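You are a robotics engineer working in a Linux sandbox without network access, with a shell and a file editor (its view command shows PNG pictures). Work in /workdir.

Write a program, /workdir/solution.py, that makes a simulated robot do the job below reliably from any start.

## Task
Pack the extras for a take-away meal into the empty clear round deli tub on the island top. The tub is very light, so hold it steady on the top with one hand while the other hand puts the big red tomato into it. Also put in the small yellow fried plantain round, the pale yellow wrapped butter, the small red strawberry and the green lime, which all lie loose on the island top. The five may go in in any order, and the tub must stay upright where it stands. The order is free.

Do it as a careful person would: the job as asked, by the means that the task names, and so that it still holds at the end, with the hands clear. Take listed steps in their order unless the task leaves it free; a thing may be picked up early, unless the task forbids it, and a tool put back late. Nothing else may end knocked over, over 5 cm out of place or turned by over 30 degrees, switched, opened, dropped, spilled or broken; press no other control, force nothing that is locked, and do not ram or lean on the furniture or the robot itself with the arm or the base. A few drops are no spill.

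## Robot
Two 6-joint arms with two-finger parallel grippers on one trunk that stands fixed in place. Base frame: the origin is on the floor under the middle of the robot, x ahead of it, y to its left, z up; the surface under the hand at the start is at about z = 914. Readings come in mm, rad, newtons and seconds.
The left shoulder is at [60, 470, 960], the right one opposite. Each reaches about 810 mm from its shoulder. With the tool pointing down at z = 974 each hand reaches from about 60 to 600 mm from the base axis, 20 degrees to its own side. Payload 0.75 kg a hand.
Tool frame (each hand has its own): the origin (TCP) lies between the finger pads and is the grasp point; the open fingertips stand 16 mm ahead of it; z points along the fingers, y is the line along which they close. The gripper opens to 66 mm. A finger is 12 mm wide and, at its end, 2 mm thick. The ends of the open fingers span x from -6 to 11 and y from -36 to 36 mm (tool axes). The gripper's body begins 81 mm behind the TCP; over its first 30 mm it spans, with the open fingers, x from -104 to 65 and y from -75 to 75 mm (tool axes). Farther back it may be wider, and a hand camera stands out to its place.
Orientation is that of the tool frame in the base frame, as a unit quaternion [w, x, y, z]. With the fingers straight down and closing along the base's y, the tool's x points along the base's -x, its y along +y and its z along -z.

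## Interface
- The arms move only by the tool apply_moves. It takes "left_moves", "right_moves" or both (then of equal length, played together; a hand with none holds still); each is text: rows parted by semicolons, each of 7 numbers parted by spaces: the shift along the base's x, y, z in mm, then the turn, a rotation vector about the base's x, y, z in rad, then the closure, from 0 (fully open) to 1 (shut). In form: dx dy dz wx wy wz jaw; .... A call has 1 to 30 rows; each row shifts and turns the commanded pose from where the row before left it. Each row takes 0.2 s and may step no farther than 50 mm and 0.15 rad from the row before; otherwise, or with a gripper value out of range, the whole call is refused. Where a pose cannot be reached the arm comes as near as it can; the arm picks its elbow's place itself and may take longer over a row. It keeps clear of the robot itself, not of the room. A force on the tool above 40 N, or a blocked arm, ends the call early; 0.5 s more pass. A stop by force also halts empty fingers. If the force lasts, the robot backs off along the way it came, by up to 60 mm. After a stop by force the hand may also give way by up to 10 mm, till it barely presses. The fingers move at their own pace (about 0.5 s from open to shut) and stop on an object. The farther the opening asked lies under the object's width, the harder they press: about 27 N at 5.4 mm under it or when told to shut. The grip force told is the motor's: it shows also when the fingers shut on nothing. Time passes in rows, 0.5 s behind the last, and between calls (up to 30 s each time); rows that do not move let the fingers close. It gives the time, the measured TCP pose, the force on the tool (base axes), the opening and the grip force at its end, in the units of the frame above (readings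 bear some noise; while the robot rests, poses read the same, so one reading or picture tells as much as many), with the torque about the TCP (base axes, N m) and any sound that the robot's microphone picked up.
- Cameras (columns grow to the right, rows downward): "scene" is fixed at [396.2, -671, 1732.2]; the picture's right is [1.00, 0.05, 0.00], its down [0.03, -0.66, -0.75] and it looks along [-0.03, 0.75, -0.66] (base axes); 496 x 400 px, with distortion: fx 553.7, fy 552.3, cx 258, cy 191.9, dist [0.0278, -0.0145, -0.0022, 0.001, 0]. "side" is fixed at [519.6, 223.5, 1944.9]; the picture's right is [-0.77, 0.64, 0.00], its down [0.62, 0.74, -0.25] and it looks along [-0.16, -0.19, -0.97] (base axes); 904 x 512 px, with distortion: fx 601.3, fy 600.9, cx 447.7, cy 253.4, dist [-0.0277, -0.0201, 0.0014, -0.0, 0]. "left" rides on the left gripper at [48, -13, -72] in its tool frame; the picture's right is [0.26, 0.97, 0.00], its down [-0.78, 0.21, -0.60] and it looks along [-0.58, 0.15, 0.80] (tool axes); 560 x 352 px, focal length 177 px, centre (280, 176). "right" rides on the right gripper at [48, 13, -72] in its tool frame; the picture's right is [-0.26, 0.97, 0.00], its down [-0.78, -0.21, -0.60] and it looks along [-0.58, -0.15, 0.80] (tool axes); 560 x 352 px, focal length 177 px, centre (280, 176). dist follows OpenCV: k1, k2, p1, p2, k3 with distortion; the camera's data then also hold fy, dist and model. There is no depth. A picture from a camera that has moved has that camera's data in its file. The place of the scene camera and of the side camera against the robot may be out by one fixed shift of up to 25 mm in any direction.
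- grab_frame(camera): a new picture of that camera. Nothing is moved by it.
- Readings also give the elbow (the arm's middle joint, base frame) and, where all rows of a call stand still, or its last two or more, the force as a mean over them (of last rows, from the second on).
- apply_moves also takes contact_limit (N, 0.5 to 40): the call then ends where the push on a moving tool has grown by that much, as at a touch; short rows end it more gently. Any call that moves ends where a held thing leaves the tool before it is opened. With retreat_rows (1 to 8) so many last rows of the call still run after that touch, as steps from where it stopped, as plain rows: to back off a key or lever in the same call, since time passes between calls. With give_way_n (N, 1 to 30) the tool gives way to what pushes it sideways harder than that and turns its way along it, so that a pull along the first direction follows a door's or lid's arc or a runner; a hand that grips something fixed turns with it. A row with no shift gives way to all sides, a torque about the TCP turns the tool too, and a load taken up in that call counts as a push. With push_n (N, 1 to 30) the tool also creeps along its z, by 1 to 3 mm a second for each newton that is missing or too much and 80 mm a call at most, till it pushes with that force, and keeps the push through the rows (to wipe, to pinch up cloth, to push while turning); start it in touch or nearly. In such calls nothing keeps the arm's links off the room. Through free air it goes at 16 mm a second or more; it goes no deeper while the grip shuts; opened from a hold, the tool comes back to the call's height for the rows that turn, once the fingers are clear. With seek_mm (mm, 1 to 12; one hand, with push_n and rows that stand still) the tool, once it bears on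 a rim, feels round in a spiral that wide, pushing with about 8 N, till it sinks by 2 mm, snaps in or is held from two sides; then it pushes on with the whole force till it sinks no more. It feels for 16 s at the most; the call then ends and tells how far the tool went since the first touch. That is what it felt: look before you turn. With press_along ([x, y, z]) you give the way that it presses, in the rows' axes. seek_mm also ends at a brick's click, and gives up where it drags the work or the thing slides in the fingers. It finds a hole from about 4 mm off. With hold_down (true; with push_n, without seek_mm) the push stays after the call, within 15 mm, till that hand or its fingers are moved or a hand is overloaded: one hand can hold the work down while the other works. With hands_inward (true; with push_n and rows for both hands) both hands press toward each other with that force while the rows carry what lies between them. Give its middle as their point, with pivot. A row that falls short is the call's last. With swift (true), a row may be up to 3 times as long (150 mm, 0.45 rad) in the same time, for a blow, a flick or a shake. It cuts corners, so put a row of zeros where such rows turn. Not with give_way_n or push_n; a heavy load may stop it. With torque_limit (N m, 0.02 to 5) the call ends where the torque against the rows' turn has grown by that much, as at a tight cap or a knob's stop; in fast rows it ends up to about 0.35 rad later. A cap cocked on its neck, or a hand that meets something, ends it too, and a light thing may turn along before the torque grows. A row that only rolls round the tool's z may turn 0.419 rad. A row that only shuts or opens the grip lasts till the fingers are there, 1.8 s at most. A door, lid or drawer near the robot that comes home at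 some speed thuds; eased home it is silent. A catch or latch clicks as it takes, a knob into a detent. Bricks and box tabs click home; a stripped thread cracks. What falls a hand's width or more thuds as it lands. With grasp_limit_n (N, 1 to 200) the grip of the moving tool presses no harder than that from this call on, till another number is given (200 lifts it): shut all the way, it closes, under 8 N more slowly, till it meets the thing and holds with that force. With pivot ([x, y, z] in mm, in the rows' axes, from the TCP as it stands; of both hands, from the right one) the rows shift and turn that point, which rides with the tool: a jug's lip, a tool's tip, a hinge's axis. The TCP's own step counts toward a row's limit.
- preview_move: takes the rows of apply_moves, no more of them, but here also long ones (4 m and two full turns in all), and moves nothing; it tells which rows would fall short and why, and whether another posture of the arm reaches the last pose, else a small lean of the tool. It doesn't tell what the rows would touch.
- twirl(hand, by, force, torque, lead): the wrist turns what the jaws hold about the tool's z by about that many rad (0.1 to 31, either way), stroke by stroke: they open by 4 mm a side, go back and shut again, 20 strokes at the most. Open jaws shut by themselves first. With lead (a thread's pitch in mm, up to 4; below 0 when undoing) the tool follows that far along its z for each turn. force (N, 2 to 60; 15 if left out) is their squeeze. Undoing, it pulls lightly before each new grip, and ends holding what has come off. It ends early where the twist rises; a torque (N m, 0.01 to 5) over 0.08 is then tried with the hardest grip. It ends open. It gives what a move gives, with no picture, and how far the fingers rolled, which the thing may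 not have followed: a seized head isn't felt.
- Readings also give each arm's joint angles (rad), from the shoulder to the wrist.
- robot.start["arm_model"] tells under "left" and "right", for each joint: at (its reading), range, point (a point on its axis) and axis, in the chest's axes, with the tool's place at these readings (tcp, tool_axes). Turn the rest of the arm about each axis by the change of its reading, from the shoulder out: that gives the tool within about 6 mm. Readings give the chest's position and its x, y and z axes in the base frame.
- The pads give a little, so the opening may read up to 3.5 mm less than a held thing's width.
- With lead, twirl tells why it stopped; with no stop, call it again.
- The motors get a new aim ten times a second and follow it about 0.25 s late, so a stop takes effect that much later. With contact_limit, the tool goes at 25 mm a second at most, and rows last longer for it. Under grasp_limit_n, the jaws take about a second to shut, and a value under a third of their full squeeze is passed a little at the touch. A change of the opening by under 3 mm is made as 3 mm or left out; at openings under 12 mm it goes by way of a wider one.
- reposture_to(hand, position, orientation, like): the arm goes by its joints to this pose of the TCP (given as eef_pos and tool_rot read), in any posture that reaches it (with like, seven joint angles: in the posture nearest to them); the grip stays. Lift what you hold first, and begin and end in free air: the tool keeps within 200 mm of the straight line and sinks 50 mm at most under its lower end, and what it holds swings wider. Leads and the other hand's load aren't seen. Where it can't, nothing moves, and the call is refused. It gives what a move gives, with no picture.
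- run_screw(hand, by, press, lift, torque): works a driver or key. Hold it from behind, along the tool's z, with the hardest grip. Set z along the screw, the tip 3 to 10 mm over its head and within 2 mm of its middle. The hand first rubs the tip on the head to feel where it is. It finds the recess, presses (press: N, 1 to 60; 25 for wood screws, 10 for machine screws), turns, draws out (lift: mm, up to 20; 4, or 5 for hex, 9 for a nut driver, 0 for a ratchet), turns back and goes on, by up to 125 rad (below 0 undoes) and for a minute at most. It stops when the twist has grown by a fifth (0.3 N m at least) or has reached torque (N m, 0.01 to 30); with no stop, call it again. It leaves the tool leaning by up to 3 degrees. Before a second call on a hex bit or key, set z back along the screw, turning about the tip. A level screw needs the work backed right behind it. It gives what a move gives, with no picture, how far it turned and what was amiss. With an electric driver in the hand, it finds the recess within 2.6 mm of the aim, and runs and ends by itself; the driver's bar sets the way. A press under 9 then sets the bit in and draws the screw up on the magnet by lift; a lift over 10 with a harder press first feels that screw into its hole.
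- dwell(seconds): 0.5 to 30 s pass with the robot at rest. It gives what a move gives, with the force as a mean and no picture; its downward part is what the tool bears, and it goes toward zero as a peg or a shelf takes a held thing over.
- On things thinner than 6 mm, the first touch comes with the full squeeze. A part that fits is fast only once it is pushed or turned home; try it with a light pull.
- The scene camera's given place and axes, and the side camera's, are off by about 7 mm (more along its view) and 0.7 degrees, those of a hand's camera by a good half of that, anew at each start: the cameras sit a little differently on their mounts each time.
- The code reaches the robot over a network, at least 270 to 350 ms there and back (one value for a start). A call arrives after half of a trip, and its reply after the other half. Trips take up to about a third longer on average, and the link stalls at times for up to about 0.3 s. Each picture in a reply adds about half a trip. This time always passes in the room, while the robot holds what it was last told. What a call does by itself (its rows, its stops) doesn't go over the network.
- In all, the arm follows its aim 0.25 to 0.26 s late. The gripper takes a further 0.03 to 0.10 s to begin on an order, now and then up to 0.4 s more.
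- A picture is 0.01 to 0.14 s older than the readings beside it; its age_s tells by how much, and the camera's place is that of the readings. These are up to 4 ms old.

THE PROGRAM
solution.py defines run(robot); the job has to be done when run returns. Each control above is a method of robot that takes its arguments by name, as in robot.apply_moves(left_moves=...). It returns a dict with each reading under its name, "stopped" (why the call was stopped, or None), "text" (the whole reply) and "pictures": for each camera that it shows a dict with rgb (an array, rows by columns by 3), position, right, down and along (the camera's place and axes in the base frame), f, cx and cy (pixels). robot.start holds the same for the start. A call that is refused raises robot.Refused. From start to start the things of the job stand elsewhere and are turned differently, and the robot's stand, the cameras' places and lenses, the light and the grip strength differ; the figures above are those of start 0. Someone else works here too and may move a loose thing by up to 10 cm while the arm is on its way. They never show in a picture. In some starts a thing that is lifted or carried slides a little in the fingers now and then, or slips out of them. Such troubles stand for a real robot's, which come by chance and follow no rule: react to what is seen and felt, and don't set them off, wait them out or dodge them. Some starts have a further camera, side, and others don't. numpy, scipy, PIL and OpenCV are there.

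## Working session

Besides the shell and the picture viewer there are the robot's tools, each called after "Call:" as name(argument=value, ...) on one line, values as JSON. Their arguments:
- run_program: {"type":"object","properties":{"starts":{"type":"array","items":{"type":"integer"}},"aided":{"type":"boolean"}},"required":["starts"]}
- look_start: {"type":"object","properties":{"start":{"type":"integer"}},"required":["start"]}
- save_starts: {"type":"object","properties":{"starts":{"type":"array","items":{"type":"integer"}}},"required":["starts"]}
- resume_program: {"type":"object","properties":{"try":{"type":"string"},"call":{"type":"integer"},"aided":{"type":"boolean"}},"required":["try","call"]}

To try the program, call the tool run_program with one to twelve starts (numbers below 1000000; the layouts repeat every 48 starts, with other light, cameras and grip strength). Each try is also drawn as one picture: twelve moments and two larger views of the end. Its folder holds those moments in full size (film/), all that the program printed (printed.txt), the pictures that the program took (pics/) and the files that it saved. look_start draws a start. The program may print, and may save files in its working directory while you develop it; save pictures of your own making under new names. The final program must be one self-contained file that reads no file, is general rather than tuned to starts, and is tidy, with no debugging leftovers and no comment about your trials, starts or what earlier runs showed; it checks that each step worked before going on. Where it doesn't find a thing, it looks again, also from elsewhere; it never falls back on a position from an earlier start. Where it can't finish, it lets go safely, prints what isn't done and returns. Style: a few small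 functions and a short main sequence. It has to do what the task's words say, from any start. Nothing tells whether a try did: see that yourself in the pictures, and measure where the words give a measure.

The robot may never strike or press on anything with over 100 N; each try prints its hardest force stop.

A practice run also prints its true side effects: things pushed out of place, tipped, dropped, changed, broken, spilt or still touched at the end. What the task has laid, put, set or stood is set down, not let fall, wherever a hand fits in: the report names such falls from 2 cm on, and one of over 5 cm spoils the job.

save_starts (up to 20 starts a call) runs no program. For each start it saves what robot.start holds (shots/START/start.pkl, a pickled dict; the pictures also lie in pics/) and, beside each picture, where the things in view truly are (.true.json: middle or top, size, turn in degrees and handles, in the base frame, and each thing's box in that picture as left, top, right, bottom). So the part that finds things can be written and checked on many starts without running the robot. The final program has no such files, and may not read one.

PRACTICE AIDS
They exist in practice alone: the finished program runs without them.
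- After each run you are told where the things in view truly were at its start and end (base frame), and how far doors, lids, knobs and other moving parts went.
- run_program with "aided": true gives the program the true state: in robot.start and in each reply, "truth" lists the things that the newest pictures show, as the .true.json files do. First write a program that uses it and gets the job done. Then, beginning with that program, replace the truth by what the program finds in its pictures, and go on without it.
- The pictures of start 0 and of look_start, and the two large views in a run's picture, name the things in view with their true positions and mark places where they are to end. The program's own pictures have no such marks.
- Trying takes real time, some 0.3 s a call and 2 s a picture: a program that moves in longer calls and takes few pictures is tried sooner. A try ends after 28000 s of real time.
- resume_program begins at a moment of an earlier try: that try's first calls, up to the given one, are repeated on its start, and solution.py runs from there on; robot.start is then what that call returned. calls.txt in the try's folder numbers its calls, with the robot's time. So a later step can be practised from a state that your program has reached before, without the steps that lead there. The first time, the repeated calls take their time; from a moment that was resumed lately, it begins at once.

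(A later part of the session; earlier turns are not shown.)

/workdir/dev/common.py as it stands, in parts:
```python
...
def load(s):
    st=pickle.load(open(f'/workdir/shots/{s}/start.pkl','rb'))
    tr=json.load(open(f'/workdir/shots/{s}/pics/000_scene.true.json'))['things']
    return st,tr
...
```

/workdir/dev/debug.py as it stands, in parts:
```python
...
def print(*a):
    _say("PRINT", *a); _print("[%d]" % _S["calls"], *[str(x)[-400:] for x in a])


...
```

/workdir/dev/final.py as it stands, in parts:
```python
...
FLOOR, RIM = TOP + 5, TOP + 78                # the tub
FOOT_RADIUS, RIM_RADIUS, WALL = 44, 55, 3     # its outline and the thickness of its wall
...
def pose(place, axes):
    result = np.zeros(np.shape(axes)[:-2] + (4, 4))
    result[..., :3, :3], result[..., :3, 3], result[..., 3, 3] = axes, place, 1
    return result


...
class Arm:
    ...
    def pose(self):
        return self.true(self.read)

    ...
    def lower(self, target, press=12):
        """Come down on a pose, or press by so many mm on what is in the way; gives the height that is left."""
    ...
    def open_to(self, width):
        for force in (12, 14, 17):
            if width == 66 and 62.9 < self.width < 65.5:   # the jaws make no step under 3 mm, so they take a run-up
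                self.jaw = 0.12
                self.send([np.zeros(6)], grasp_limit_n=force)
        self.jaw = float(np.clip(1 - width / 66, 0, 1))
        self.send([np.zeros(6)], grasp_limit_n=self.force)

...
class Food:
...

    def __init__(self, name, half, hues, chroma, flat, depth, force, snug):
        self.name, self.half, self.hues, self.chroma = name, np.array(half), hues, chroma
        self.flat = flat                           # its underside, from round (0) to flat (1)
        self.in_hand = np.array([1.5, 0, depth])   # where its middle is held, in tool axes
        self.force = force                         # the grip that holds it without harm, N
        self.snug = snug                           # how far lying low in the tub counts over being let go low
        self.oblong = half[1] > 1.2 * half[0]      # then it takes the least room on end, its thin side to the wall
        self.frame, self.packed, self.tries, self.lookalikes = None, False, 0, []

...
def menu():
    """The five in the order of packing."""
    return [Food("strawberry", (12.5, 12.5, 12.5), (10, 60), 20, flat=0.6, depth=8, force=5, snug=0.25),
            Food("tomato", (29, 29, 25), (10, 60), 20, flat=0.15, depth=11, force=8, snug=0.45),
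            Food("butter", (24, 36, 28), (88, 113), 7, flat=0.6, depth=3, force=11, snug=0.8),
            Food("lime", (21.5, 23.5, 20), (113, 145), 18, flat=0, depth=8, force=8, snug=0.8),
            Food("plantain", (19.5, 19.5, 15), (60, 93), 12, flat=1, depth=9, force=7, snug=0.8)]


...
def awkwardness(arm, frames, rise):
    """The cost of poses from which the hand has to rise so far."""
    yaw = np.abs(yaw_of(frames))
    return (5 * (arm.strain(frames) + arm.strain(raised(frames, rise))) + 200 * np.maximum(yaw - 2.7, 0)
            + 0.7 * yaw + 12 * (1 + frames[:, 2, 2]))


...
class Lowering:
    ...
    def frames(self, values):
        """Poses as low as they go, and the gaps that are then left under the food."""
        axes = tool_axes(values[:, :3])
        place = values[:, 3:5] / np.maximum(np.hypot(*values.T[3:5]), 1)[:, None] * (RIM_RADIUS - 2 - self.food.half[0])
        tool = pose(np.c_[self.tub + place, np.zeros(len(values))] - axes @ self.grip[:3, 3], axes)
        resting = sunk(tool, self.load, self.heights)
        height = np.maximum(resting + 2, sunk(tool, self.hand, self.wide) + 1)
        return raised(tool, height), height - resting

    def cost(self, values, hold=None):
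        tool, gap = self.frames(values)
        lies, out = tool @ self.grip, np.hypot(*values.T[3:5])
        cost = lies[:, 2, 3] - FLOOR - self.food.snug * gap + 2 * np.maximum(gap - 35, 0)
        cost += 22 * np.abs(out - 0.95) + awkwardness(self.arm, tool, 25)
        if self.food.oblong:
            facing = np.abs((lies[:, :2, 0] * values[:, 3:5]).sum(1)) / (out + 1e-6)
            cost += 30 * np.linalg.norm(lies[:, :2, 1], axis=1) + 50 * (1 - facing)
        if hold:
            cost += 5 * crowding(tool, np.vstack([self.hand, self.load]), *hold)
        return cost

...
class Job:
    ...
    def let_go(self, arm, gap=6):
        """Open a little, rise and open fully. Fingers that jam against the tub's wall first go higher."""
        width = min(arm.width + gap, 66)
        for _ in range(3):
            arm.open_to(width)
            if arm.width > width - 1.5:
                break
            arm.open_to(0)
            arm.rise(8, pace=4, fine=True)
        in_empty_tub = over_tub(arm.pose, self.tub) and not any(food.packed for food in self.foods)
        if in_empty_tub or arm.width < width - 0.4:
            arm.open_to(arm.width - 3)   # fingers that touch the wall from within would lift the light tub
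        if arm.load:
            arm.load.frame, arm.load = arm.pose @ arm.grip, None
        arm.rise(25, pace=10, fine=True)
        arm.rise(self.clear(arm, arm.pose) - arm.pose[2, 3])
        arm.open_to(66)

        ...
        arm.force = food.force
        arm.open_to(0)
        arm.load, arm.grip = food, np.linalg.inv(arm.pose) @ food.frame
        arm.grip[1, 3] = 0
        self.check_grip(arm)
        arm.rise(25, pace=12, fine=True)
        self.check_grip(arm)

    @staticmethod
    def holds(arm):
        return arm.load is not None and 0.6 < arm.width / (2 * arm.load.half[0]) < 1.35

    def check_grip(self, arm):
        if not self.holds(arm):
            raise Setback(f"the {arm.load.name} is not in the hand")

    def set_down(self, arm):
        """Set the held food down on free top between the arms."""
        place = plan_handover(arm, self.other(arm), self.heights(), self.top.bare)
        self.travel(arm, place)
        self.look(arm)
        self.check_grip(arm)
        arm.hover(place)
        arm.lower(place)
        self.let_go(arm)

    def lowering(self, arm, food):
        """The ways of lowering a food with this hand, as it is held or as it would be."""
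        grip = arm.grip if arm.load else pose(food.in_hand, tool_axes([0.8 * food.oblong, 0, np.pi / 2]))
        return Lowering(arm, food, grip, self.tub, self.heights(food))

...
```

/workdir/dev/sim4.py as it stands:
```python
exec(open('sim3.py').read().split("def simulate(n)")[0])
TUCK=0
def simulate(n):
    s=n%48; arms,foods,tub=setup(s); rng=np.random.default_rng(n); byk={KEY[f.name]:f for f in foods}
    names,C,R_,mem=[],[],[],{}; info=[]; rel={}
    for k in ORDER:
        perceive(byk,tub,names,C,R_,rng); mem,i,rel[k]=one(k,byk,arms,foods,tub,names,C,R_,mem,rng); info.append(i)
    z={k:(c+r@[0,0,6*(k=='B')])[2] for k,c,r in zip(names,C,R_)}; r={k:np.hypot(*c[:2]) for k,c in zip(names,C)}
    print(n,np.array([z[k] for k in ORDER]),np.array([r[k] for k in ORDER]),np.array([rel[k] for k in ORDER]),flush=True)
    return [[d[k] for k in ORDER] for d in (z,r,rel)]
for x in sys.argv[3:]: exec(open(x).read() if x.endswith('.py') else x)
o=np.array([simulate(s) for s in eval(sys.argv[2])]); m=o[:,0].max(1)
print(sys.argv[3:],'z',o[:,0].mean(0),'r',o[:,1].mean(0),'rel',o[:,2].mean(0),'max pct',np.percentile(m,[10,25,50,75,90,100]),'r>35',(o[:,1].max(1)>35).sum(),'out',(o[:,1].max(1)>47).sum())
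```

Call:
run_program(starts=[180,192,212,260,146,152,214,219,189,140], aided=true)

```text
start 180: the program ran to its end; ended at 130 s after 78 calls; force stops 0; side effects: none; picture: runs/036_start180/film.png
truly, at the start (base frame, mm): empty deli tub middle [539.0, 98.0, 953.0], turned 161.0 degrees; tomato middle [422.0, 235.0, 938.0], turned 85.0 degrees; fried plantain round middle [345.0, 21.0, 928.0], turned -151.0 degrees; wrapped butter middle [424.0, -139.0, 945.0], turned 10.0 degrees; hulled strawberry middle [651.0, -232.0, 927.0], turned -106.0 degrees; lime middle [396.0, -349.0, 933.0], turned 46.0 degrees; kitchen timer dial middle [630.0, 768.0, 954.0], turned to 0.0 degrees (shut 0.0, open 270.0)
truly, at the end (base frame, mm): empty deli tub middle [539.0, 98.0, 953.0], turned 161.0 degrees; tomato middle [422.0, 235.0, 938.0], turned 85.0 degrees; fried plantain round middle [345.0, 21.0, 928.0], turned -151.0 degrees; wrapped butter middle [427.0, -120.0, 934.0], turned -98.0 degrees; hulled strawberry middle [651.0, -232.0, 927.0], turned -106.0 degrees; lime middle [396.0, -349.0, 933.0], turned 46.0 degrees; lid middle [598.0, -525.0, 1032.0], turned 180.0 degrees; yogurt tub middle [598.0, -525.0, 974.0], turned 180.0 degrees; lid middle [683.0, -443.0, 1113.0], turned -170.0 degrees; kitchen scale tare button middle [644.0, 405.0, 933.0], slid to -0.0 (shut 0.0, open 2.0); oil bottle middle [683.0, -443.0, 1016.0], turned -170.0 degrees; empty blue sachet middle [510.0, -715.0, 925.0], turned -150.0 degrees; vacuum flask lid middle [684.0, -608.0, 1071.0], turned 155.0 degrees
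truly, parts that move: kitchen timer dial turns from 0 (shut) to 270 (open) degrees: 0 at the start, 0 to 0 on the way, 0 at the end; lunch box drawer slides from 0 (shut) to 298 (open) mm: 0 at the start, 0 to 0 on the way, 0 at the end; kitchen scale tare button slides from 0 (shut) to 2 (open) mm: -0 at the start, -0 to -0 on the way, -0 at the end; probe thermometer on button slides from 0 (shut) to 3 (open) mm: -0 at the start, -0 to -0 on the way, -0 at the end
[54] Setback: the butter slipped from the fingers

start 192: the program ran to its end; ended at 577 s after 306 calls; force stops 0; side effects: none; picture: runs/036_start192/film.png
truly, at the start (base frame, mm): empty deli tub middle [529.0, 170.0, 953.0], turned 136.0 degrees; tomato middle [384.0, 342.0, 938.0], turned 67.0 degrees; fried plantain round middle [392.0, 190.0, 928.0], turned -23.0 degrees; wrapped butter middle [456.0, 34.0, 945.0], turned 88.0 degrees; hulled strawberry middle [407.0, -147.0, 927.0], turned -29.0 degrees; lime middle [509.0, -140.0, 933.0], turned -121.0 degrees; lid middle [598.0, -475.0, 1032.0], turned 180.0 degrees; yogurt tub middle [598.0, -475.0, 974.0], turned 180.0 degrees; empty blue sachet middle [510.0, -665.0, 925.0], turned -150.0 degrees; lid middle [683.0, -393.0, 1113.0], turned -170.0 degrees; vacuum flask lid middle [684.0, -558.0, 1071.0], turned 155.0 degrees; folded salmon slice middle [517.0, -771.0, 981.0], turned 85.0 degrees; oil bottle middle [683.0, -393.0, 1016.0], turned -170.0 degrees; vacuum flask middle [685.0, -555.0, 989.0], turned 155.0 degrees; folded salmon slice middle [441.0, -841.0, 981.0], turned 164.0 degrees; cutlery top drawer middle [472.0, -545.0, 751.0], slid to 0.0 (shut 0.0, open 298.0)
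truly, at the end (base frame, mm): empty deli tub middle [529.0, 170.0, 953.0], turned 136.0 degrees; tomato middle [384.0, 342.0, 938.0], turned 67.0 degrees; fried plantain round middle [392.0, 190.0, 928.0], turned -23.0 degrees; wrapped butter middle [475.0, 76.0, 945.0], turned 72.0 degrees; hulled strawberry middle [407.0, -147.0, 927.0], turned -29.0 degrees; lime middle [509.0, -140.0, 933.0], turned -121.0 degrees; lid middle [598.0, -475.0, 1032.0], turned 180.0 degrees; yogurt tub middle [598.0, -475.0, 974.0], turned 180.0 degrees; lid middle [683.0, -393.0, 1113.0], turned -170.0 degrees; empty blue sachet middle [510.0, -665.0, 925.0], turned -150.0 degrees; kitchen scale tare button middle [644.0, 455.0, 933.0], slid to -0.0 (shut 0.0, open 2.0); oil bottle middle [683.0, -393.0, 1016.0], turned -170.0 degrees; vacuum flask lid middle [684.0, -558.0, 1071.0], turned 155.0 degrees; cutlery top drawer middle [472.0, -545.0, 751.0], slid to 0.0 (shut 0.0, open 298.0); vacuum flask middle [685.0, -555.0, 989.0], turned 155.0 degrees; folded salmon slice middle [461.0, -798.0, 979.0], turned 163.0 degrees
truly, parts that move: cutlery top drawer slides from 0 (shut) to 298 (open) mm: 0 at the start, 0 to 0 on the way, 0 at the end; lunch box drawer slides from 0 (shut) to 298 (open) mm: 0 at the start, 0 to 0 on the way, 0 at the end; kitchen scale tare button slides from 0 (shut) to 2 (open) mm: -0 at the start, -0 to -0 on the way, -0 at the end; probe thermometer on button slides from 0 (shut) to 3 (open) mm: -0 at the start, -0 to -0 on the way, -0 at the end
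[81] Setback: the butter is not in the hand
[166] Setback: the fingers do not get round the butter
[225] Setback: the butter is not in the hand

start 212: the program ran to its end; ended at 291 s after 163 calls; force stops 0; side effects: none; picture: runs/036_start212/film.png
truly, at the start (base frame, mm): empty deli tub middle [584.0, 32.0, 953.0], turned -118.0 degrees; tomato middle [387.0, 107.0, 938.0], turned 15.0 degrees; fried plantain round middle [526.0, -81.0, 928.0], turned -164.0 degrees; wrapped butter middle [426.0, -318.0, 945.0], turned 128.0 degrees; hulled strawberry middle [701.0, -197.0, 927.0], turned -132.0 degrees; lime middle [479.0, -208.0, 933.0], turned -21.0 degrees
truly, at the end (base frame, mm): empty deli tub middle [584.0, 32.0, 953.0], turned -118.0 degrees; tomato middle [387.0, 107.0, 938.0], turned 15.0 degrees; fried plantain round middle [526.0, -81.0, 928.0], turned -164.0 degrees; wrapped butter middle [462.0, -311.0, 935.0], turned -4.0 degrees; hulled strawberry middle [701.0, -197.0, 927.0], turned -132.0 degrees; lime middle [479.0, -208.0, 933.0], turned -21.0 degrees; lid middle [648.0, -575.0, 1032.0], turned 180.0 degrees; yogurt tub middle [648.0, -575.0, 974.0], turned 180.0 degrees; lid middle [733.0, -493.0, 1113.0], turned -170.0 degrees
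truly, parts that move: lunch box drawer slides from 0 (shut) to 298 (open) mm: 0 at the start, 0 to 0 on the way, 0 at the end; kitchen scale tare button slides from 0 (shut) to 2 (open) mm: -0 at the start, -0 to -0 on the way, -0 at the end; probe thermometer on button slides from 0 (shut) to 3 (open) mm: -0 at the start, -0 to -0 on the way, -0 at the end; cutlery top drawer slides from 0 (shut) to 298 (open) mm: 0 at the start, 0 to 0 on the way, 0 at the end
[99] Setback: the fingers do not get round the butter
[138] Setback: the butter slipped from the fingers

start 260: the program ran to its end; ended at 426 s after 250 calls; force stops 0; side effects: none; picture: runs/036_start260/film.png
truly, at the start (base frame, mm): empty deli tub middle [584.0, 32.0, 953.0], turned -118.0 degrees; tomato middle [387.0, 107.0, 938.0], turned 15.0 degrees; fried plantain round middle [526.0, -81.0, 928.0], turned -164.0 degrees; wrapped butter middle [426.0, -318.0, 945.0], turned 128.0 degrees; hulled strawberry middle [701.0, -197.0, 927.0], turned -132.0 degrees; lime middle [479.0, -208.0, 933.0], turned -21.0 degrees
truly, at the end (base frame, mm): empty deli tub middle [584.0, 32.0, 953.0], turned -118.0 degrees; tomato middle [387.0, 107.0, 938.0], turned 15.0 degrees; fried plantain round middle [526.0, -81.0, 928.0], turned -164.0 degrees; wrapped butter middle [428.0, -274.0, 934.0], turned 23.0 degrees; hulled strawberry middle [701.0, -197.0, 927.0], turned -132.0 degrees; lime middle [479.0, -208.0, 933.0], turned -21.0 degrees; lid middle [648.0, -575.0, 1032.0], turned 180.0 degrees; yogurt tub middle [648.0, -575.0, 974.0], turned 180.0 degrees
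truly, parts that move: lunch box drawer slides from 0 (shut) to 298 (open) mm: 0 at the start, 0 to 0 on the way, 0 at the end; kitchen scale tare button slides from 0 (shut) to 2 (open) mm: -0 at the start, -0 to -0 on the way, -0 at the end; probe thermometer on button slides from 0 (shut) to 3 (open) mm: -0 at the start, -0 to -0 on the way, -0 at the end; cutlery top drawer slides from 0 (shut) to 298 (open) mm: 0 at the start, 0 to 0 on the way, 0 at the end
[79] Setback: the butter slipped from the fingers
[141] Setback: the fingers do not get round the butter
[225] Setback: the butter slipped from the fingers

start 146: the program ran to its end; ended at 160 s after 90 calls; force stops 0; side effects: none; picture: runs/036_start146/film.png
truly, at the start (base frame, mm): empty deli tub middle [444.0, 72.0, 953.0], turned 37.0 degrees; tomato middle [374.0, 337.0, 938.0], turned -173.0 degrees; fried plantain round middle [292.0, 125.0, 928.0], turned 158.0 degrees; wrapped butter middle [343.0, -70.0, 945.0], turned -46.0 degrees; hulled strawberry middle [544.0, -149.0, 927.0], turned 125.0 degrees; lime middle [465.0, -211.0, 933.0], turned 51.0 degrees; lid middle [633.0, -343.0, 1113.0], turned -170.0 degrees; lunch box drawer middle [423.0, 85.0, 768.0], slid to 0.0 (shut 0.0, open 298.0); lid middle [548.0, -425.0, 1032.0], turned 180.0 degrees
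truly, at the end (base frame, mm): empty deli tub middle [444.0, 72.0, 953.0], turned 37.0 degrees; tomato middle [374.0, 337.0, 938.0], turned -173.0 degrees; fried plantain round middle [292.0, 125.0, 928.0], turned 158.0 degrees; wrapped butter middle [315.0, -91.0, 935.0], turned -6.0 degrees; hulled strawberry middle [544.0, -149.0, 927.0], turned 125.0 degrees; lime middle [465.0, -211.0, 933.0], turned 51.0 degrees; lid middle [548.0, -425.0, 1032.0], turned 180.0 degrees; yogurt tub middle [548.0, -425.0, 974.0], turned 180.0 degrees; empty blue sachet middle [460.0, -615.0, 925.0], turned -150.0 degrees; lid middle [633.0, -343.0, 1113.0], turned -170.0 degrees; vacuum flask lid middle [633.0, -508.0, 1071.0], turned 155.0 degrees; kitchen scale tare button middle [594.0, 505.0, 933.0], slid to -0.0 (shut 0.0, open 2.0); oil bottle middle [633.0, -343.0, 1016.0], turned -170.0 degrees; folded salmon slice middle [467.0, -721.0, 981.0], turned 85.0 degrees; folded salmon slice middle [411.0, -748.0, 979.0], turned 163.0 degrees; vacuum flask middle [635.0, -505.0, 989.0], turned 155.0 degrees
truly, parts that move: lunch box drawer slides from 0 (shut) to 298 (open) mm: 0 at the start, 0 to 0 on the way, 0 at the end; kitchen scale tare button slides from 0 (shut) to 2 (open) mm: -0 at the start, -0 to -0 on the way, -0 at the end; probe thermometer on button slides from 0 (shut) to 3 (open) mm: -0 at the start, -0 to -0 on the way, -0 at the end; cutlery top drawer slides from 0 (shut) to 298 (open) mm: 0 at the start, 0 to 0 on the way, 0 at the end
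[29] Setback: the fingers do not get round the butter
[66] Setback: the butter slipped from the fingers

start 152: the program ran to its end; ended at 468 s after 267 calls; force stops 0; side effects: none; picture: runs/036_start152/film.png
truly, at the start (base frame, mm): empty deli tub middle [518.0, 38.0, 953.0], turned 122.0 degrees; tomato middle [425.0, 186.0, 938.0], turned 141.0 degrees; fried plantain round middle [399.0, -55.0, 928.0], turned -70.0 degrees; wrapped butter middle [474.0, -172.0, 945.0], turned 54.0 degrees; hulled strawberry middle [640.0, -236.0, 927.0], turned -99.0 degrees; lime middle [392.0, -313.0, 933.0], turned -39.0 degrees; kitchen timer start button middle [616.0, 631.0, 948.0], slid to -0.0 (shut 0.0, open 3.0); kitchen timer dial middle [630.0, 668.0, 954.0], turned to 0.0 degrees (shut 0.0, open 270.0); lunch box drawer middle [473.0, -115.0, 768.0], slid to 0.0 (shut 0.0, open 298.0)
truly, at the end (base frame, mm): empty deli tub middle [518.0, 38.0, 953.0], turned 122.0 degrees; tomato middle [425.0, 186.0, 938.0], turned 141.0 degrees; fried plantain round middle [399.0, -55.0, 928.0], turned -70.0 degrees; wrapped butter middle [464.0, -164.0, 945.0], turned 42.0 degrees; hulled strawberry middle [640.0, -236.0, 927.0], turned -99.0 degrees; lime middle [392.0, -313.0, 933.0], turned -39.0 degrees; lid middle [598.0, -625.0, 1032.0], turned 180.0 degrees; yogurt tub middle [598.0, -625.0, 974.0], turned 180.0 degrees; lid middle [683.0, -543.0, 1113.0], turned -170.0 degrees; kitchen scale tare button middle [644.0, 305.0, 933.0], slid to -0.0 (shut 0.0, open 2.0); kitchen timer start button middle [616.0, 631.0, 948.0], slid to -0.0 (shut 0.0, open 3.0); oil bottle middle [683.0, -543.0, 1016.0], turned -170.0 degrees
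truly, parts that move: kitchen timer start button slides from 0 (shut) to 3 (open) mm: -0 at the start, -0 to -0 on the way, -0 at the end; kitchen timer dial turns from 0 (shut) to 270 (open) degrees: 0 at the start, 0 to 0 on the way, 0 at the end; lunch box drawer slides from 0 (shut) to 298 (open) mm: 0 at the start, 0 to 0 on the way, 0 at the end; kitchen scale tare button slides from 0 (shut) to 2 (open) mm: -0 at the start, -0 to -0 on the way, -0 at the end; probe thermometer on button slides from 0 (shut) to 3 (open) mm: -0 at the start, -0 to -0 on the way, -0 at the end
[75] Setback: the butter slipped from the fingers

start 214: the program ran to its end; ended at 101 s after 57 calls; force stops 0; side effects: none; picture: runs/036_start214/film.png
truly, at the start (base frame, mm): empty deli tub middle [423.0, 148.0, 953.0], turned -8.0 degrees; tomato middle [353.0, 374.0, 938.0], turned 50.0 degrees; fried plantain round middle [309.0, 190.0, 928.0], turned -56.0 degrees; wrapped butter middle [293.0, -10.0, 945.0], turned -38.0 degrees; hulled strawberry middle [543.0, -128.0, 927.0], turned -129.0 degrees; lime middle [440.0, -245.0, 933.0], turned -65.0 degrees; lid middle [548.0, -425.0, 1032.0], turned 180.0 degrees; yogurt tub middle [548.0, -425.0, 974.0], turned 180.0 degrees; empty blue sachet middle [460.0, -615.0, 925.0], turned -150.0 degrees; vacuum flask lid middle [634.0, -508.0, 1071.0], turned 155.0 degrees; folded salmon slice middle [411.0, -748.0, 979.0], turned 163.0 degrees; folded salmon slice middle [467.0, -721.0, 981.0], turned 85.0 degrees; lid middle [633.0, -343.0, 1113.0], turned -170.0 degrees; folded salmon slice middle [445.0, -759.0, 987.0], turned 108.0 degrees; folded salmon slice middle [422.0, -752.0, 956.0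], turned 127.0 degrees; folded salmon slice middle [473.0, -738.0, 965.0], turned 116.0 degrees
truly, at the end (base frame, mm): empty deli tub middle [423.0, 148.0, 953.0], turned -8.0 degrees; tomato middle [353.0, 374.0, 938.0], turned 50.0 degrees; fried plantain round middle [309.0, 190.0, 928.0], turned -56.0 degrees; wrapped butter middle [291.0, -33.0, 935.0], turned 154.0 degrees; hulled strawberry middle [543.0, -128.0, 927.0], turned -129.0 degrees; lime middle [440.0, -245.0, 933.0], turned -65.0 degrees; lid middle [548.0, -425.0, 1032.0], turned 180.0 degrees; yogurt tub middle [548.0, -425.0, 974.0], turned 180.0 degrees; empty blue sachet middle [460.0, -615.0, 925.0], turned -150.0 degrees; lid middle [633.0, -343.0, 1113.0], turned -170.0 degrees; vacuum flask lid middle [634.0, -508.0, 1071.0], turned 155.0 degrees; kitchen scale tare button middle [594.0, 505.0, 933.0], slid to -0.0 (shut 0.0, open 2.0); oil bottle middle [633.0, -343.0, 1016.0], turned -170.0 degrees; folded salmon slice middle [467.0, -721.0, 981.0], turned 85.0 degrees; folded salmon slice middle [411.0, -748.0, 979.0], turned 163.0 degrees; vacuum flask middle [635.0, -505.0, 989.0], turned 155.0 degrees
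truly, parts that move: lunch box drawer slides from 0 (shut) to 298 (open) mm: 0 at the start, 0 to 0 on the way, 0 at the end; kitchen scale tare button slides from 0 (shut) to 2 (open) mm: -0 at the start, -0 to -0 on the way, -0 at the end; probe thermometer on button slides from 0 (shut) to 3 (open) mm: -0 at the start, -0 to -0 on the way, -0 at the end; cutlery top drawer slides from 0 (shut) to 298 (open) mm: 0 at the start, 0 to 0 on the way, 0 at the end
[33] Setback: the butter slipped from the fingers

start 219: the program ran to its end; ended at 185 s after 100 calls; force stops 0; side effects: none; picture: runs/036_start219/film.png
truly, at the start (base frame, mm): empty deli tub middle [586.0, 263.0, 953.0], turned 162.0 degrees; tomato middle [397.0, 259.0, 938.0], turned -159.0 degrees; fried plantain round middle [512.0, 77.0, 928.0], turned -119.0 degrees; wrapped butter middle [489.0, -8.0, 945.0], turned -125.0 degrees; hulled strawberry middle [629.0, -195.0, 927.0], turned 87.0 degrees; lime middle [397.0, -201.0, 933.0], turned 78.0 degrees; lid middle [648.0, -475.0, 1032.0], turned 180.0 degrees; yogurt tub middle [648.0, -475.0, 974.0], turned 180.0 degrees; empty blue sachet middle [560.0, -665.0, 925.0], turned -150.0 degrees; folded salmon slice middle [511.0, -798.0, 979.0], turned 163.0 degrees; folded salmon slice middle [567.0, -771.0, 981.0], turned 85.0 degrees; lid middle [733.0, -393.0, 1113.0], turned -170.0 degrees; folded salmon slice middle [522.0, -802.0, 956.0], turned 127.0 degrees
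truly, at the end (base frame, mm): empty deli tub middle [586.0, 263.0, 953.0], turned 162.0 degrees; tomato middle [397.0, 259.0, 938.0], turned -159.0 degrees; fried plantain round middle [512.0, 77.0, 928.0], turned -119.0 degrees; wrapped butter middle [463.0, 56.0, 935.0], turned 111.0 degrees; hulled strawberry middle [629.0, -195.0, 927.0], turned 87.0 degrees; lime middle [397.0, -201.0, 933.0], turned 78.0 degrees; lid middle [648.0, -475.0, 1032.0], turned 180.0 degrees; yogurt tub middle [648.0, -475.0, 974.0], turned 180.0 degrees; empty blue sachet middle [560.0, -665.0, 925.0], turned -150.0 degrees; lid middle [733.0, -393.0, 1113.0], turned -170.0 degrees; kitchen scale tare button middle [694.0, 455.0, 933.0], slid to -0.0 (shut 0.0, open 2.0)
truly, parts that move: lunch box drawer slides from 0 (shut) to 298 (open) mm: 0 at the start, 0 to 0 on the way, 0 at the end; kitchen scale tare button slides from 0 (shut) to 2 (open) mm: -0 at the start, -0 to -0 on the way, -0 at the end; probe thermometer on button slides from 0 (shut) to 3 (open) mm: -0 at the start, -0 to -0 on the way, -0 at the end
[76] Setback: the butter slipped from the fingers

start 189: the program ran to its end; ended at 176 s after 103 calls; force stops 0; side effects: none; picture: runs/036_start189/film.png
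truly, at the start (base frame, mm): empty deli tub middle [509.0, 108.0, 953.0], turned 140.0 degrees; tomato middle [361.0, 246.0, 938.0], turned 178.0 degrees; fried plantain round middle [408.0, -33.0, 928.0], turned -170.0 degrees; wrapped butter middle [491.0, -23.0, 945.0], turned 169.0 degrees; hulled strawberry middle [427.0, -111.0, 927.0], turned -66.0 degrees; lime middle [362.0, -308.0, 933.0], turned 53.0 degrees
truly, at the end (base frame, mm): empty deli tub middle [509.0, 108.0, 953.0], turned 140.0 degrees; tomato middle [361.0, 246.0, 938.0], turned 178.0 degrees; fried plantain round middle [408.0, -33.0, 928.0], turned -170.0 degrees; wrapped butter middle [542.0, 26.0, 935.0], turned 42.0 degrees; hulled strawberry middle [427.0, -111.0, 927.0], turned -66.0 degrees; lime middle [362.0, -308.0, 933.0], turned 53.0 degrees; lid middle [598.0, -525.0, 1032.0], turned 180.0 degrees; yogurt tub middle [598.0, -525.0, 974.0], turned 180.0 degrees; lid middle [683.0, -443.0, 1113.0], turned -170.0 degrees; kitchen scale tare button middle [644.0, 405.0, 933.0], slid to -0.0 (shut 0.0, open 2.0); oil bottle middle [683.0, -443.0, 1016.0], turned -170.0 degrees; empty blue sachet middle [510.0, -715.0, 925.0], turned -150.0 degrees; vacuum flask lid middle [683.0, -608.0, 1071.0], turned 155.0 degrees
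truly, parts that move: lunch box drawer slides from 0 (shut) to 298 (open) mm: 0 at the start, 0 to 0 on the way, 0 at the end; kitchen scale tare button slides from 0 (shut) to 2 (open) mm: -0 at the start, -0 to -0 on the way, -0 at the end; probe thermometer on button slides from 0 (shut) to 3 (open) mm: -0 at the start, -0 to -0 on the way, -0 at the end
[79] Setback: the butter slipped from the fingers

start 140: the program ran to its end; ended at 313 s after 175 calls; force stops 0; side effects: none; picture: runs/036_start140/film.png
truly, at the start (base frame, mm): empty deli tub middle [487.0, 109.0, 953.0], turned 178.0 degrees; tomato middle [355.0, 314.0, 938.0], turned 109.0 degrees; fried plantain round middle [330.0, 86.0, 928.0], turned -39.0 degrees; wrapped butter middle [428.0, -54.0, 945.0], turned -142.0 degrees; hulled strawberry middle [544.0, -252.0, 927.0], turned 111.0 degrees; lime middle [489.0, -306.0, 933.0], turned -113.0 degrees
truly, at the end (base frame, mm): empty deli tub middle [487.0, 109.0, 953.0], turned 178.0 degrees; tomato middle [355.0, 314.0, 938.0], turned 109.0 degrees; fried plantain round middle [330.0, 86.0, 928.0], turned -39.0 degrees; wrapped butter middle [486.0, -23.0, 934.0], turned -67.0 degrees; hulled strawberry middle [544.0, -252.0, 927.0], turned 111.0 degrees; lime middle [489.0, -306.0, 933.0], turned -113.0 degrees; lid middle [598.0, -525.0, 1032.0], turned 180.0 degrees; yogurt tub middle [598.0, -525.0, 974.0], turned 180.0 degrees; lid middle [683.0, -443.0, 1113.0], turned -170.0 degrees; kitchen scale tare button middle [644.0, 405.0, 933.0], slid to -0.0 (shut 0.0, open 2.0); oil bottle middle [683.0, -443.0, 1016.0], turned -170.0 degrees; empty blue sachet middle [510.0, -715.0, 925.0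], turned -150.0 degrees; vacuum flask lid middle [683.0, -608.0, 1071.0], turned 155.0 degrees
truly, parts that move: lunch box drawer slides from 0 (shut) to 298 (open) mm: 0 at the start, 0 to 0 on the way, 0 at the end; kitchen scale tare button slides from 0 (shut) to 2 (open) mm: -0 at the start, -0 to -0 on the way, -0 at the end; probe thermometer on button slides from 0 (shut) to 3 (open) mm: -0 at the start, -0 to -0 on the way, -0 at the end; cutlery top drawer slides from 0 (shut) to 298 (open) mm: 0 at the start, 0 to 0 on the way, 0 at the end
[30] Setback: the butter slipped from the fingers
[89] Setback: the butter slipped from the fingers
[151] Setback: the butter slipped from the fingers
```

```bash
cd /workdir/dev; cat > e13.py <<'E'
import pickle,glob,sys,numpy as np
rows=[]
for d in sorted(sum([glob.glob('/workdir/runs/'+a+'*') for a in sys.argv[1:]],[])):
    for r in pickle.load(open(d+'/res.pkl','rb')):
        if 'w' not in r: rows.append((9,r['along'],'%s a%3d u%2d  no grip'%(d[-3:],r['along'],r['up']))); continue
        rows.append((np.sign(r['lean']),r['tip'][0]+r['esterr'][0],'%s a%3d u%2d lean%4.0f yaw%4.0f tip x%3.0f z%3.0f F%4.1f w %4.1f %4.1f %4.1f %4.1f %s'%(d[-3:],r['along'],r['up'],r['lean'],r['yawoff'],r['tip'][0]+r['esterr'][0],r['tip'][2],r['F'],r['w0'],r['w'],r.get('w1',0),r.get('w2',0),'SLIP' if r.get('slip') else 't%d'%r['tilt2'])))
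for r in sorted(rows): print(r[2])
E
python3 e13.py 036
```

```text
140 a  6 u 4 lean -43 yaw   8 tip x-22 z 20 F 9.6 w 46.5 46.0 46.0 46.0 t2
140 a  0 u 0 lean -42 yaw   4 tip x-12 z 14 F 7.6 w 46.2 45.8 45.8 45.8 t3
260 a  0 u 0 lean -48 yaw   3 tip x-11 z 15 F 9.2 w 45.5 45.5 45.5 45.5 t2
212 a  0 u 0 lean -53 yaw   5 tip x-10 z 15 F 7.8 w 45.6 44.9 44.9 44.9 t2
219 a  0 u 0 lean -43 yaw  -2 tip x -9 z 14 F10.8 w 44.8 44.8 44.8 44.8 t5
189 a  0 u 0 lean -42 yaw  -7 tip x -5 z 12 F 9.4 w 42.9 42.9 42.9 42.9 t2
140 a-12 u-2 lean -46 yaw   6 tip x  1 z 10 F 7.3 w 43.5 42.2  0.0  0.0 SLIP
219 a-12 u 2 lean -43 yaw  -3 tip x  4 z 15 F10.2 w 40.7 40.7 39.2 39.2 t41
189 a-12 u 2 lean -41 yaw   2 tip x  5 z 13 F 9.0 w 39.7 39.4 38.7 38.6 t21
212 a-12 u-2 lean -54 yaw  -1 tip x  7 z 11 F10.3 w 38.2 38.0  0.0  0.0 SLIP
260 a-20 u 4 lean -50 yaw   2 tip x 13 z 17 F 8.5 w 37.4 31.4  0.0  0.0 SLIP
219 a-20 u 4 lean -42 yaw  -5 tip x 13 z 15 F 9.1 w 37.0 34.0  0.0  0.0 SLIP
189 a-20 u 4 lean -41 yaw  -6 tip x 14 z 13 F 8.8 w 36.0 34.1  0.0  0.0 SLIP
212 a-20 u 4 lean  45 yaw   1 tip x-12 z 17 F 9.3 w 46.4 45.6 45.6 45.6 t6
260 a-20 u 0 lean  48 yaw   2 tip x-12 z 12 F 9.0 w 46.2 45.9  0.0  0.0 SLIP
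152 a-20 u 0 lean  45 yaw -12 tip x-10 z 12 F 8.9 w 45.2 44.8 44.4 44.4 t9
212 a-12 u 2 lean  33 yaw   4 tip x -5 z 11 F 9.0 w 45.8 45.4 45.4 45.1 t5
214 a-12 u 2 lean  42 yaw   2 tip x -5 z 16 F 9.0 w 46.2 45.9 43.2  0.0 SLIP
260 a-12 u 2 lean  39 yaw  -1 tip x -5 z 12 F 9.6 w 45.1 45.1 45.1 45.1 t1
192 a-12 u-2 lean  43 yaw   0 tip x -5 z  8 F 9.1 w 44.5 44.2 44.2 44.2 t3
260 a-12 u 2 lean  48 yaw  -0 tip x -2 z 12 F 8.7 w 45.5 45.1 45.1 45.1 t1
152 a-12 u-2 lean  45 yaw -10 tip x -2 z 13 F 9.5 w 45.6 44.8 44.4 44.4 t8
152 a-12 u 2 lean  44 yaw  -9 tip x -2 z 14 F11.7 w 45.6 45.2 45.2 45.2 t5
180 a-12 u 2 lean  44 yaw  12 tip x -1 z 15 F 9.5 w 46.2 45.2 45.2 45.2 t3
152 a-12 u 2 lean  45 yaw -10 tip x -1 z 16 F 8.8 w 45.6 42.8 42.8 42.8 t6
192 a-12 u 2 lean  41 yaw   5 tip x  0 z 13 F 7.7 w 45.5 45.1 45.2 45.1 t2
192 a-12 u 2 lean  42 yaw   1 tip x  1 z 16 F 8.2 w 45.8 45.2 45.2 45.2 t3
192 a -6 u 0 lean  43 yaw   7 tip x  6 z 12 F 7.4 w 44.7 44.1 44.1 44.1 t1
152 a -6 u 0 lean  38 yaw -12 tip x  6 z 13 F10.4 w 44.0 43.6 42.8 42.8 t10
260 a  0 u 5 lean  49 yaw  -2 tip x  8 z 16 F 7.9 w 43.3 42.9 42.9 42.9 t2
192 a  0 u 0 lean  43 yaw   2 tip x 10 z 10 F 7.9 w 42.6 41.4 41.4 41.4 t2
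192 a  0 u 0 lean  44 yaw   6 tip x 10 z 12 F 8.5 w 43.8 43.1 43.1 43.1 t2
152 a  0 u 0 lean  41 yaw -12 tip x 10 z 13 F 9.9 w 43.2 42.4 42.4 42.4 t4
180 a  0 u 0 lean  44 yaw  10 tip x 11 z 13 F 8.4 w 42.2 41.8  0.0  0.0 SLIP
152 a  0 u 5 lean  40 yaw -13 tip x 12 z 18 F 9.0 w 42.8 42.8 42.8 42.0 t9
152 a  0 u 0 lean  39 yaw  -9 tip x 12 z 14 F10.6 w 42.4 42.4 42.4 42.4 t11
146 a  0 u 0 lean  42 yaw  -2 tip x 13 z 14 F 8.7 w 43.2 42.4  0.0  0.0 SLIP
260 a  6 u 4 lean  48 yaw  -2 tip x 14 z 15 F 9.7 w 41.4 40.7 40.7 40.7 t1
152 a  6 u 4 lean  40 yaw  -9 tip x 18 z 17 F 9.3 w 40.8 40.8 40.0 40.0 t2
192 a  6 u 4 lean  43 yaw   4 tip x 19 z 13 F 8.7 w 39.3 39.2 39.1 39.1 t2
140 a-20 u 4  no grip
152 a-20 u 4  no grip
192 a-20 u 0  no grip
192 a-20 u 4  no grip
140 a-12 u 2  no grip
146 a-12 u 2  no grip
260 a-12 u-2  no grip
192 a  0 u 5  no grip
212 a  6 u 4  no grip
```

```bash
cd /workdir/dev; mkdir -p old7; cp core.py find.py plan.py job.py old7/; python3 - <<'E'
s=open('job.py').read()
s=s.replace('''        arm.open_to(0)
        arm.load, arm.grip = food, np.linalg.inv(arm.pose) @ food.frame
''','''        arm.open_to(0)
        if food.oblong:
            self.feel_for_belly(arm, food, grasp)
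        arm.load, arm.grip = food, np.linalg.inv(arm.pose) @ food.frame
''')
s=s.replace('''    @staticmethod
    def holds(arm):''','''    @staticmethod
    def feel_for_belly(arm, food, grasp):
        """A food that tapers is safely held only at its thickest: grip anew along it while the grip is too narrow."""
        ahead, step = food.frame[:3, 1] * np.sign(food.frame[:3, 1] @ grasp[:3, 2]), -9
        for _ in range(2):
            before = arm.width
            if 0.6 < before / (2 * food.half[0]) < 0.92:
                grasp = pose(grasp[:3, 3] + step * ahead, grasp[:3, :3])
                arm.open_to(62)
                arm.lower(grasp)
                arm.open_to(0)
                step = -6 if arm.width > before else 17

    @staticmethod
    def holds(arm):''')
open('job.py','w').write(s)
s=open('plan.py').read()
s=s.replace('''        place = values[:, 3:5] / np.maximum(np.hypot(*values.T[3:5]), 1)[:, None] * (RIM_RADIUS - 2 - self.food.half[0])
''','''        place = values[:, 3:5] / np.maximum(np.hypot(*values.T[3:5]), 1)[:, None] * self.food.radius
''')
s=s.replace('''        cost += 22 * np.abs(out - 0.95) + awkwardness(self.arm, tool, 25)
''','''        cost += 2 * np.maximum(lies[:, 2, 3] - RIM - self.food.half[0], 0)   # from higher up it could roll off
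        cost += 22 * np.abs(out - 0.95) + awkwardness(self.arm, tool, 25)
''')
open('plan.py','w').write(s)
s=open('find.py').read()
s=s.replace("flat, depth, force, snug):","flat, depth, force, radius, snug):")
s=s.replace('''        self.snug = snug  ''','''        self.radius = radius                       # how far from the tub's axis its middle may be let go
        self.snug = snug  ''')
for a,b in (("force=5, snug","force=5, radius=40.5, snug"),("depth=11, force=8, snug","depth=11, force=8, radius=24, snug"),("force=11, snug","force=11, radius=29, snug"),("depth=8, force=8, snug","depth=8, force=8, radius=31, snug"),("force=7, snug","force=7, radius=31, snug")):
    assert s.count(a)==1; s=s.replace(a,b)
s=s.replace("radius=40.5","radius=40")
open('find.py','w').write(s)
E
./build.sh; awk 'length>120' final.py; grep -n "Food(" final.py; python3 g5.py plantain 034_start260 | cut -c1-250
```

```text
1166 final.py
587:    return [Food("strawberry", (12.5, 12.5, 12.5), (10, 60), 20, flat=0.6, depth=8, force=5, radius=40, snug=0.25),
588:            Food("tomato", (29, 29, 25), (10, 60), 20, flat=0.15, depth=11, force=8, radius=24, snug=0.45),
589:            Food("butter", (24, 36, 28), (88, 113), 7, flat=0.6, depth=3, force=11, radius=29, snug=0.8),
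590:            Food("lime", (21.5, 23.5, 20), (113, 145), 18, flat=0, depth=8, force=8, radius=31, snug=0.8),
591:            Food("plantain", (19.5, 19.5, 15), (60, 93), 12, flat=1, depth=9, force=7, radius=31, snug=0.8)]
034_start260 tub [578.  25.] {'str': (29, 85, 14), 'tom': (10, 58, 37), 'but': (15, -143, 66), 'lim': (29, 67, 71)}
  true {'tom': (53, 28.0), 'but': (-150, 72.0), 'lim': (68, 67.0)}
   left plantain 682  -180:105/107/126 -150:104/106/122 -120:103/105/118 -90:103/105/120 -60:99/101/108 -30:93/95/96 0:95/97/97 30:104/106/120 60:106/108/127 90:107/109/130 120:106/108/125 150:108/110/133
   right None 716  -180:113/115/147 -150:109/111/137 -120:109/111/135 -90:108/110/134 -60:99/101/107 -30:90/93/92 0:96/98/100 30:107/109/134 60:112/114/150 90:112/114/150 120:106/108/131 150:112/114/147
```

```bash
cd /workdir/dev; cat old7/core.py old7/find.py old7/plan.py old7/job.py > /tmp/old.py; (python3 sim4.py final.py "range(48)" "ORDER='STBLP'" > /tmp/n1.txt & python3 sim4.py /tmp/old.py "range(48)" "ORDER='STBLP'" > /tmp/n0.txt; wait); tail -qn1 /tmp/n0.txt /tmp/n1.txt
```

```text
["ORDER='STBLP'"] z [18. 32. 75. 73. 73.] r [23. 15. 25. 29. 32.] rel [39. 65. 92. 95. 91.] max pct [73. 76. 78. 84. 85. 90.] r>35 6 out 0
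["ORDER='STBLP'"] z [18. 32. 73. 73. 74.] r [24. 16. 25. 29. 32.] rel [39. 64. 92. 96. 92.] max pct [73. 74. 79. 83. 87. 90.] r>35 7 out 0
```

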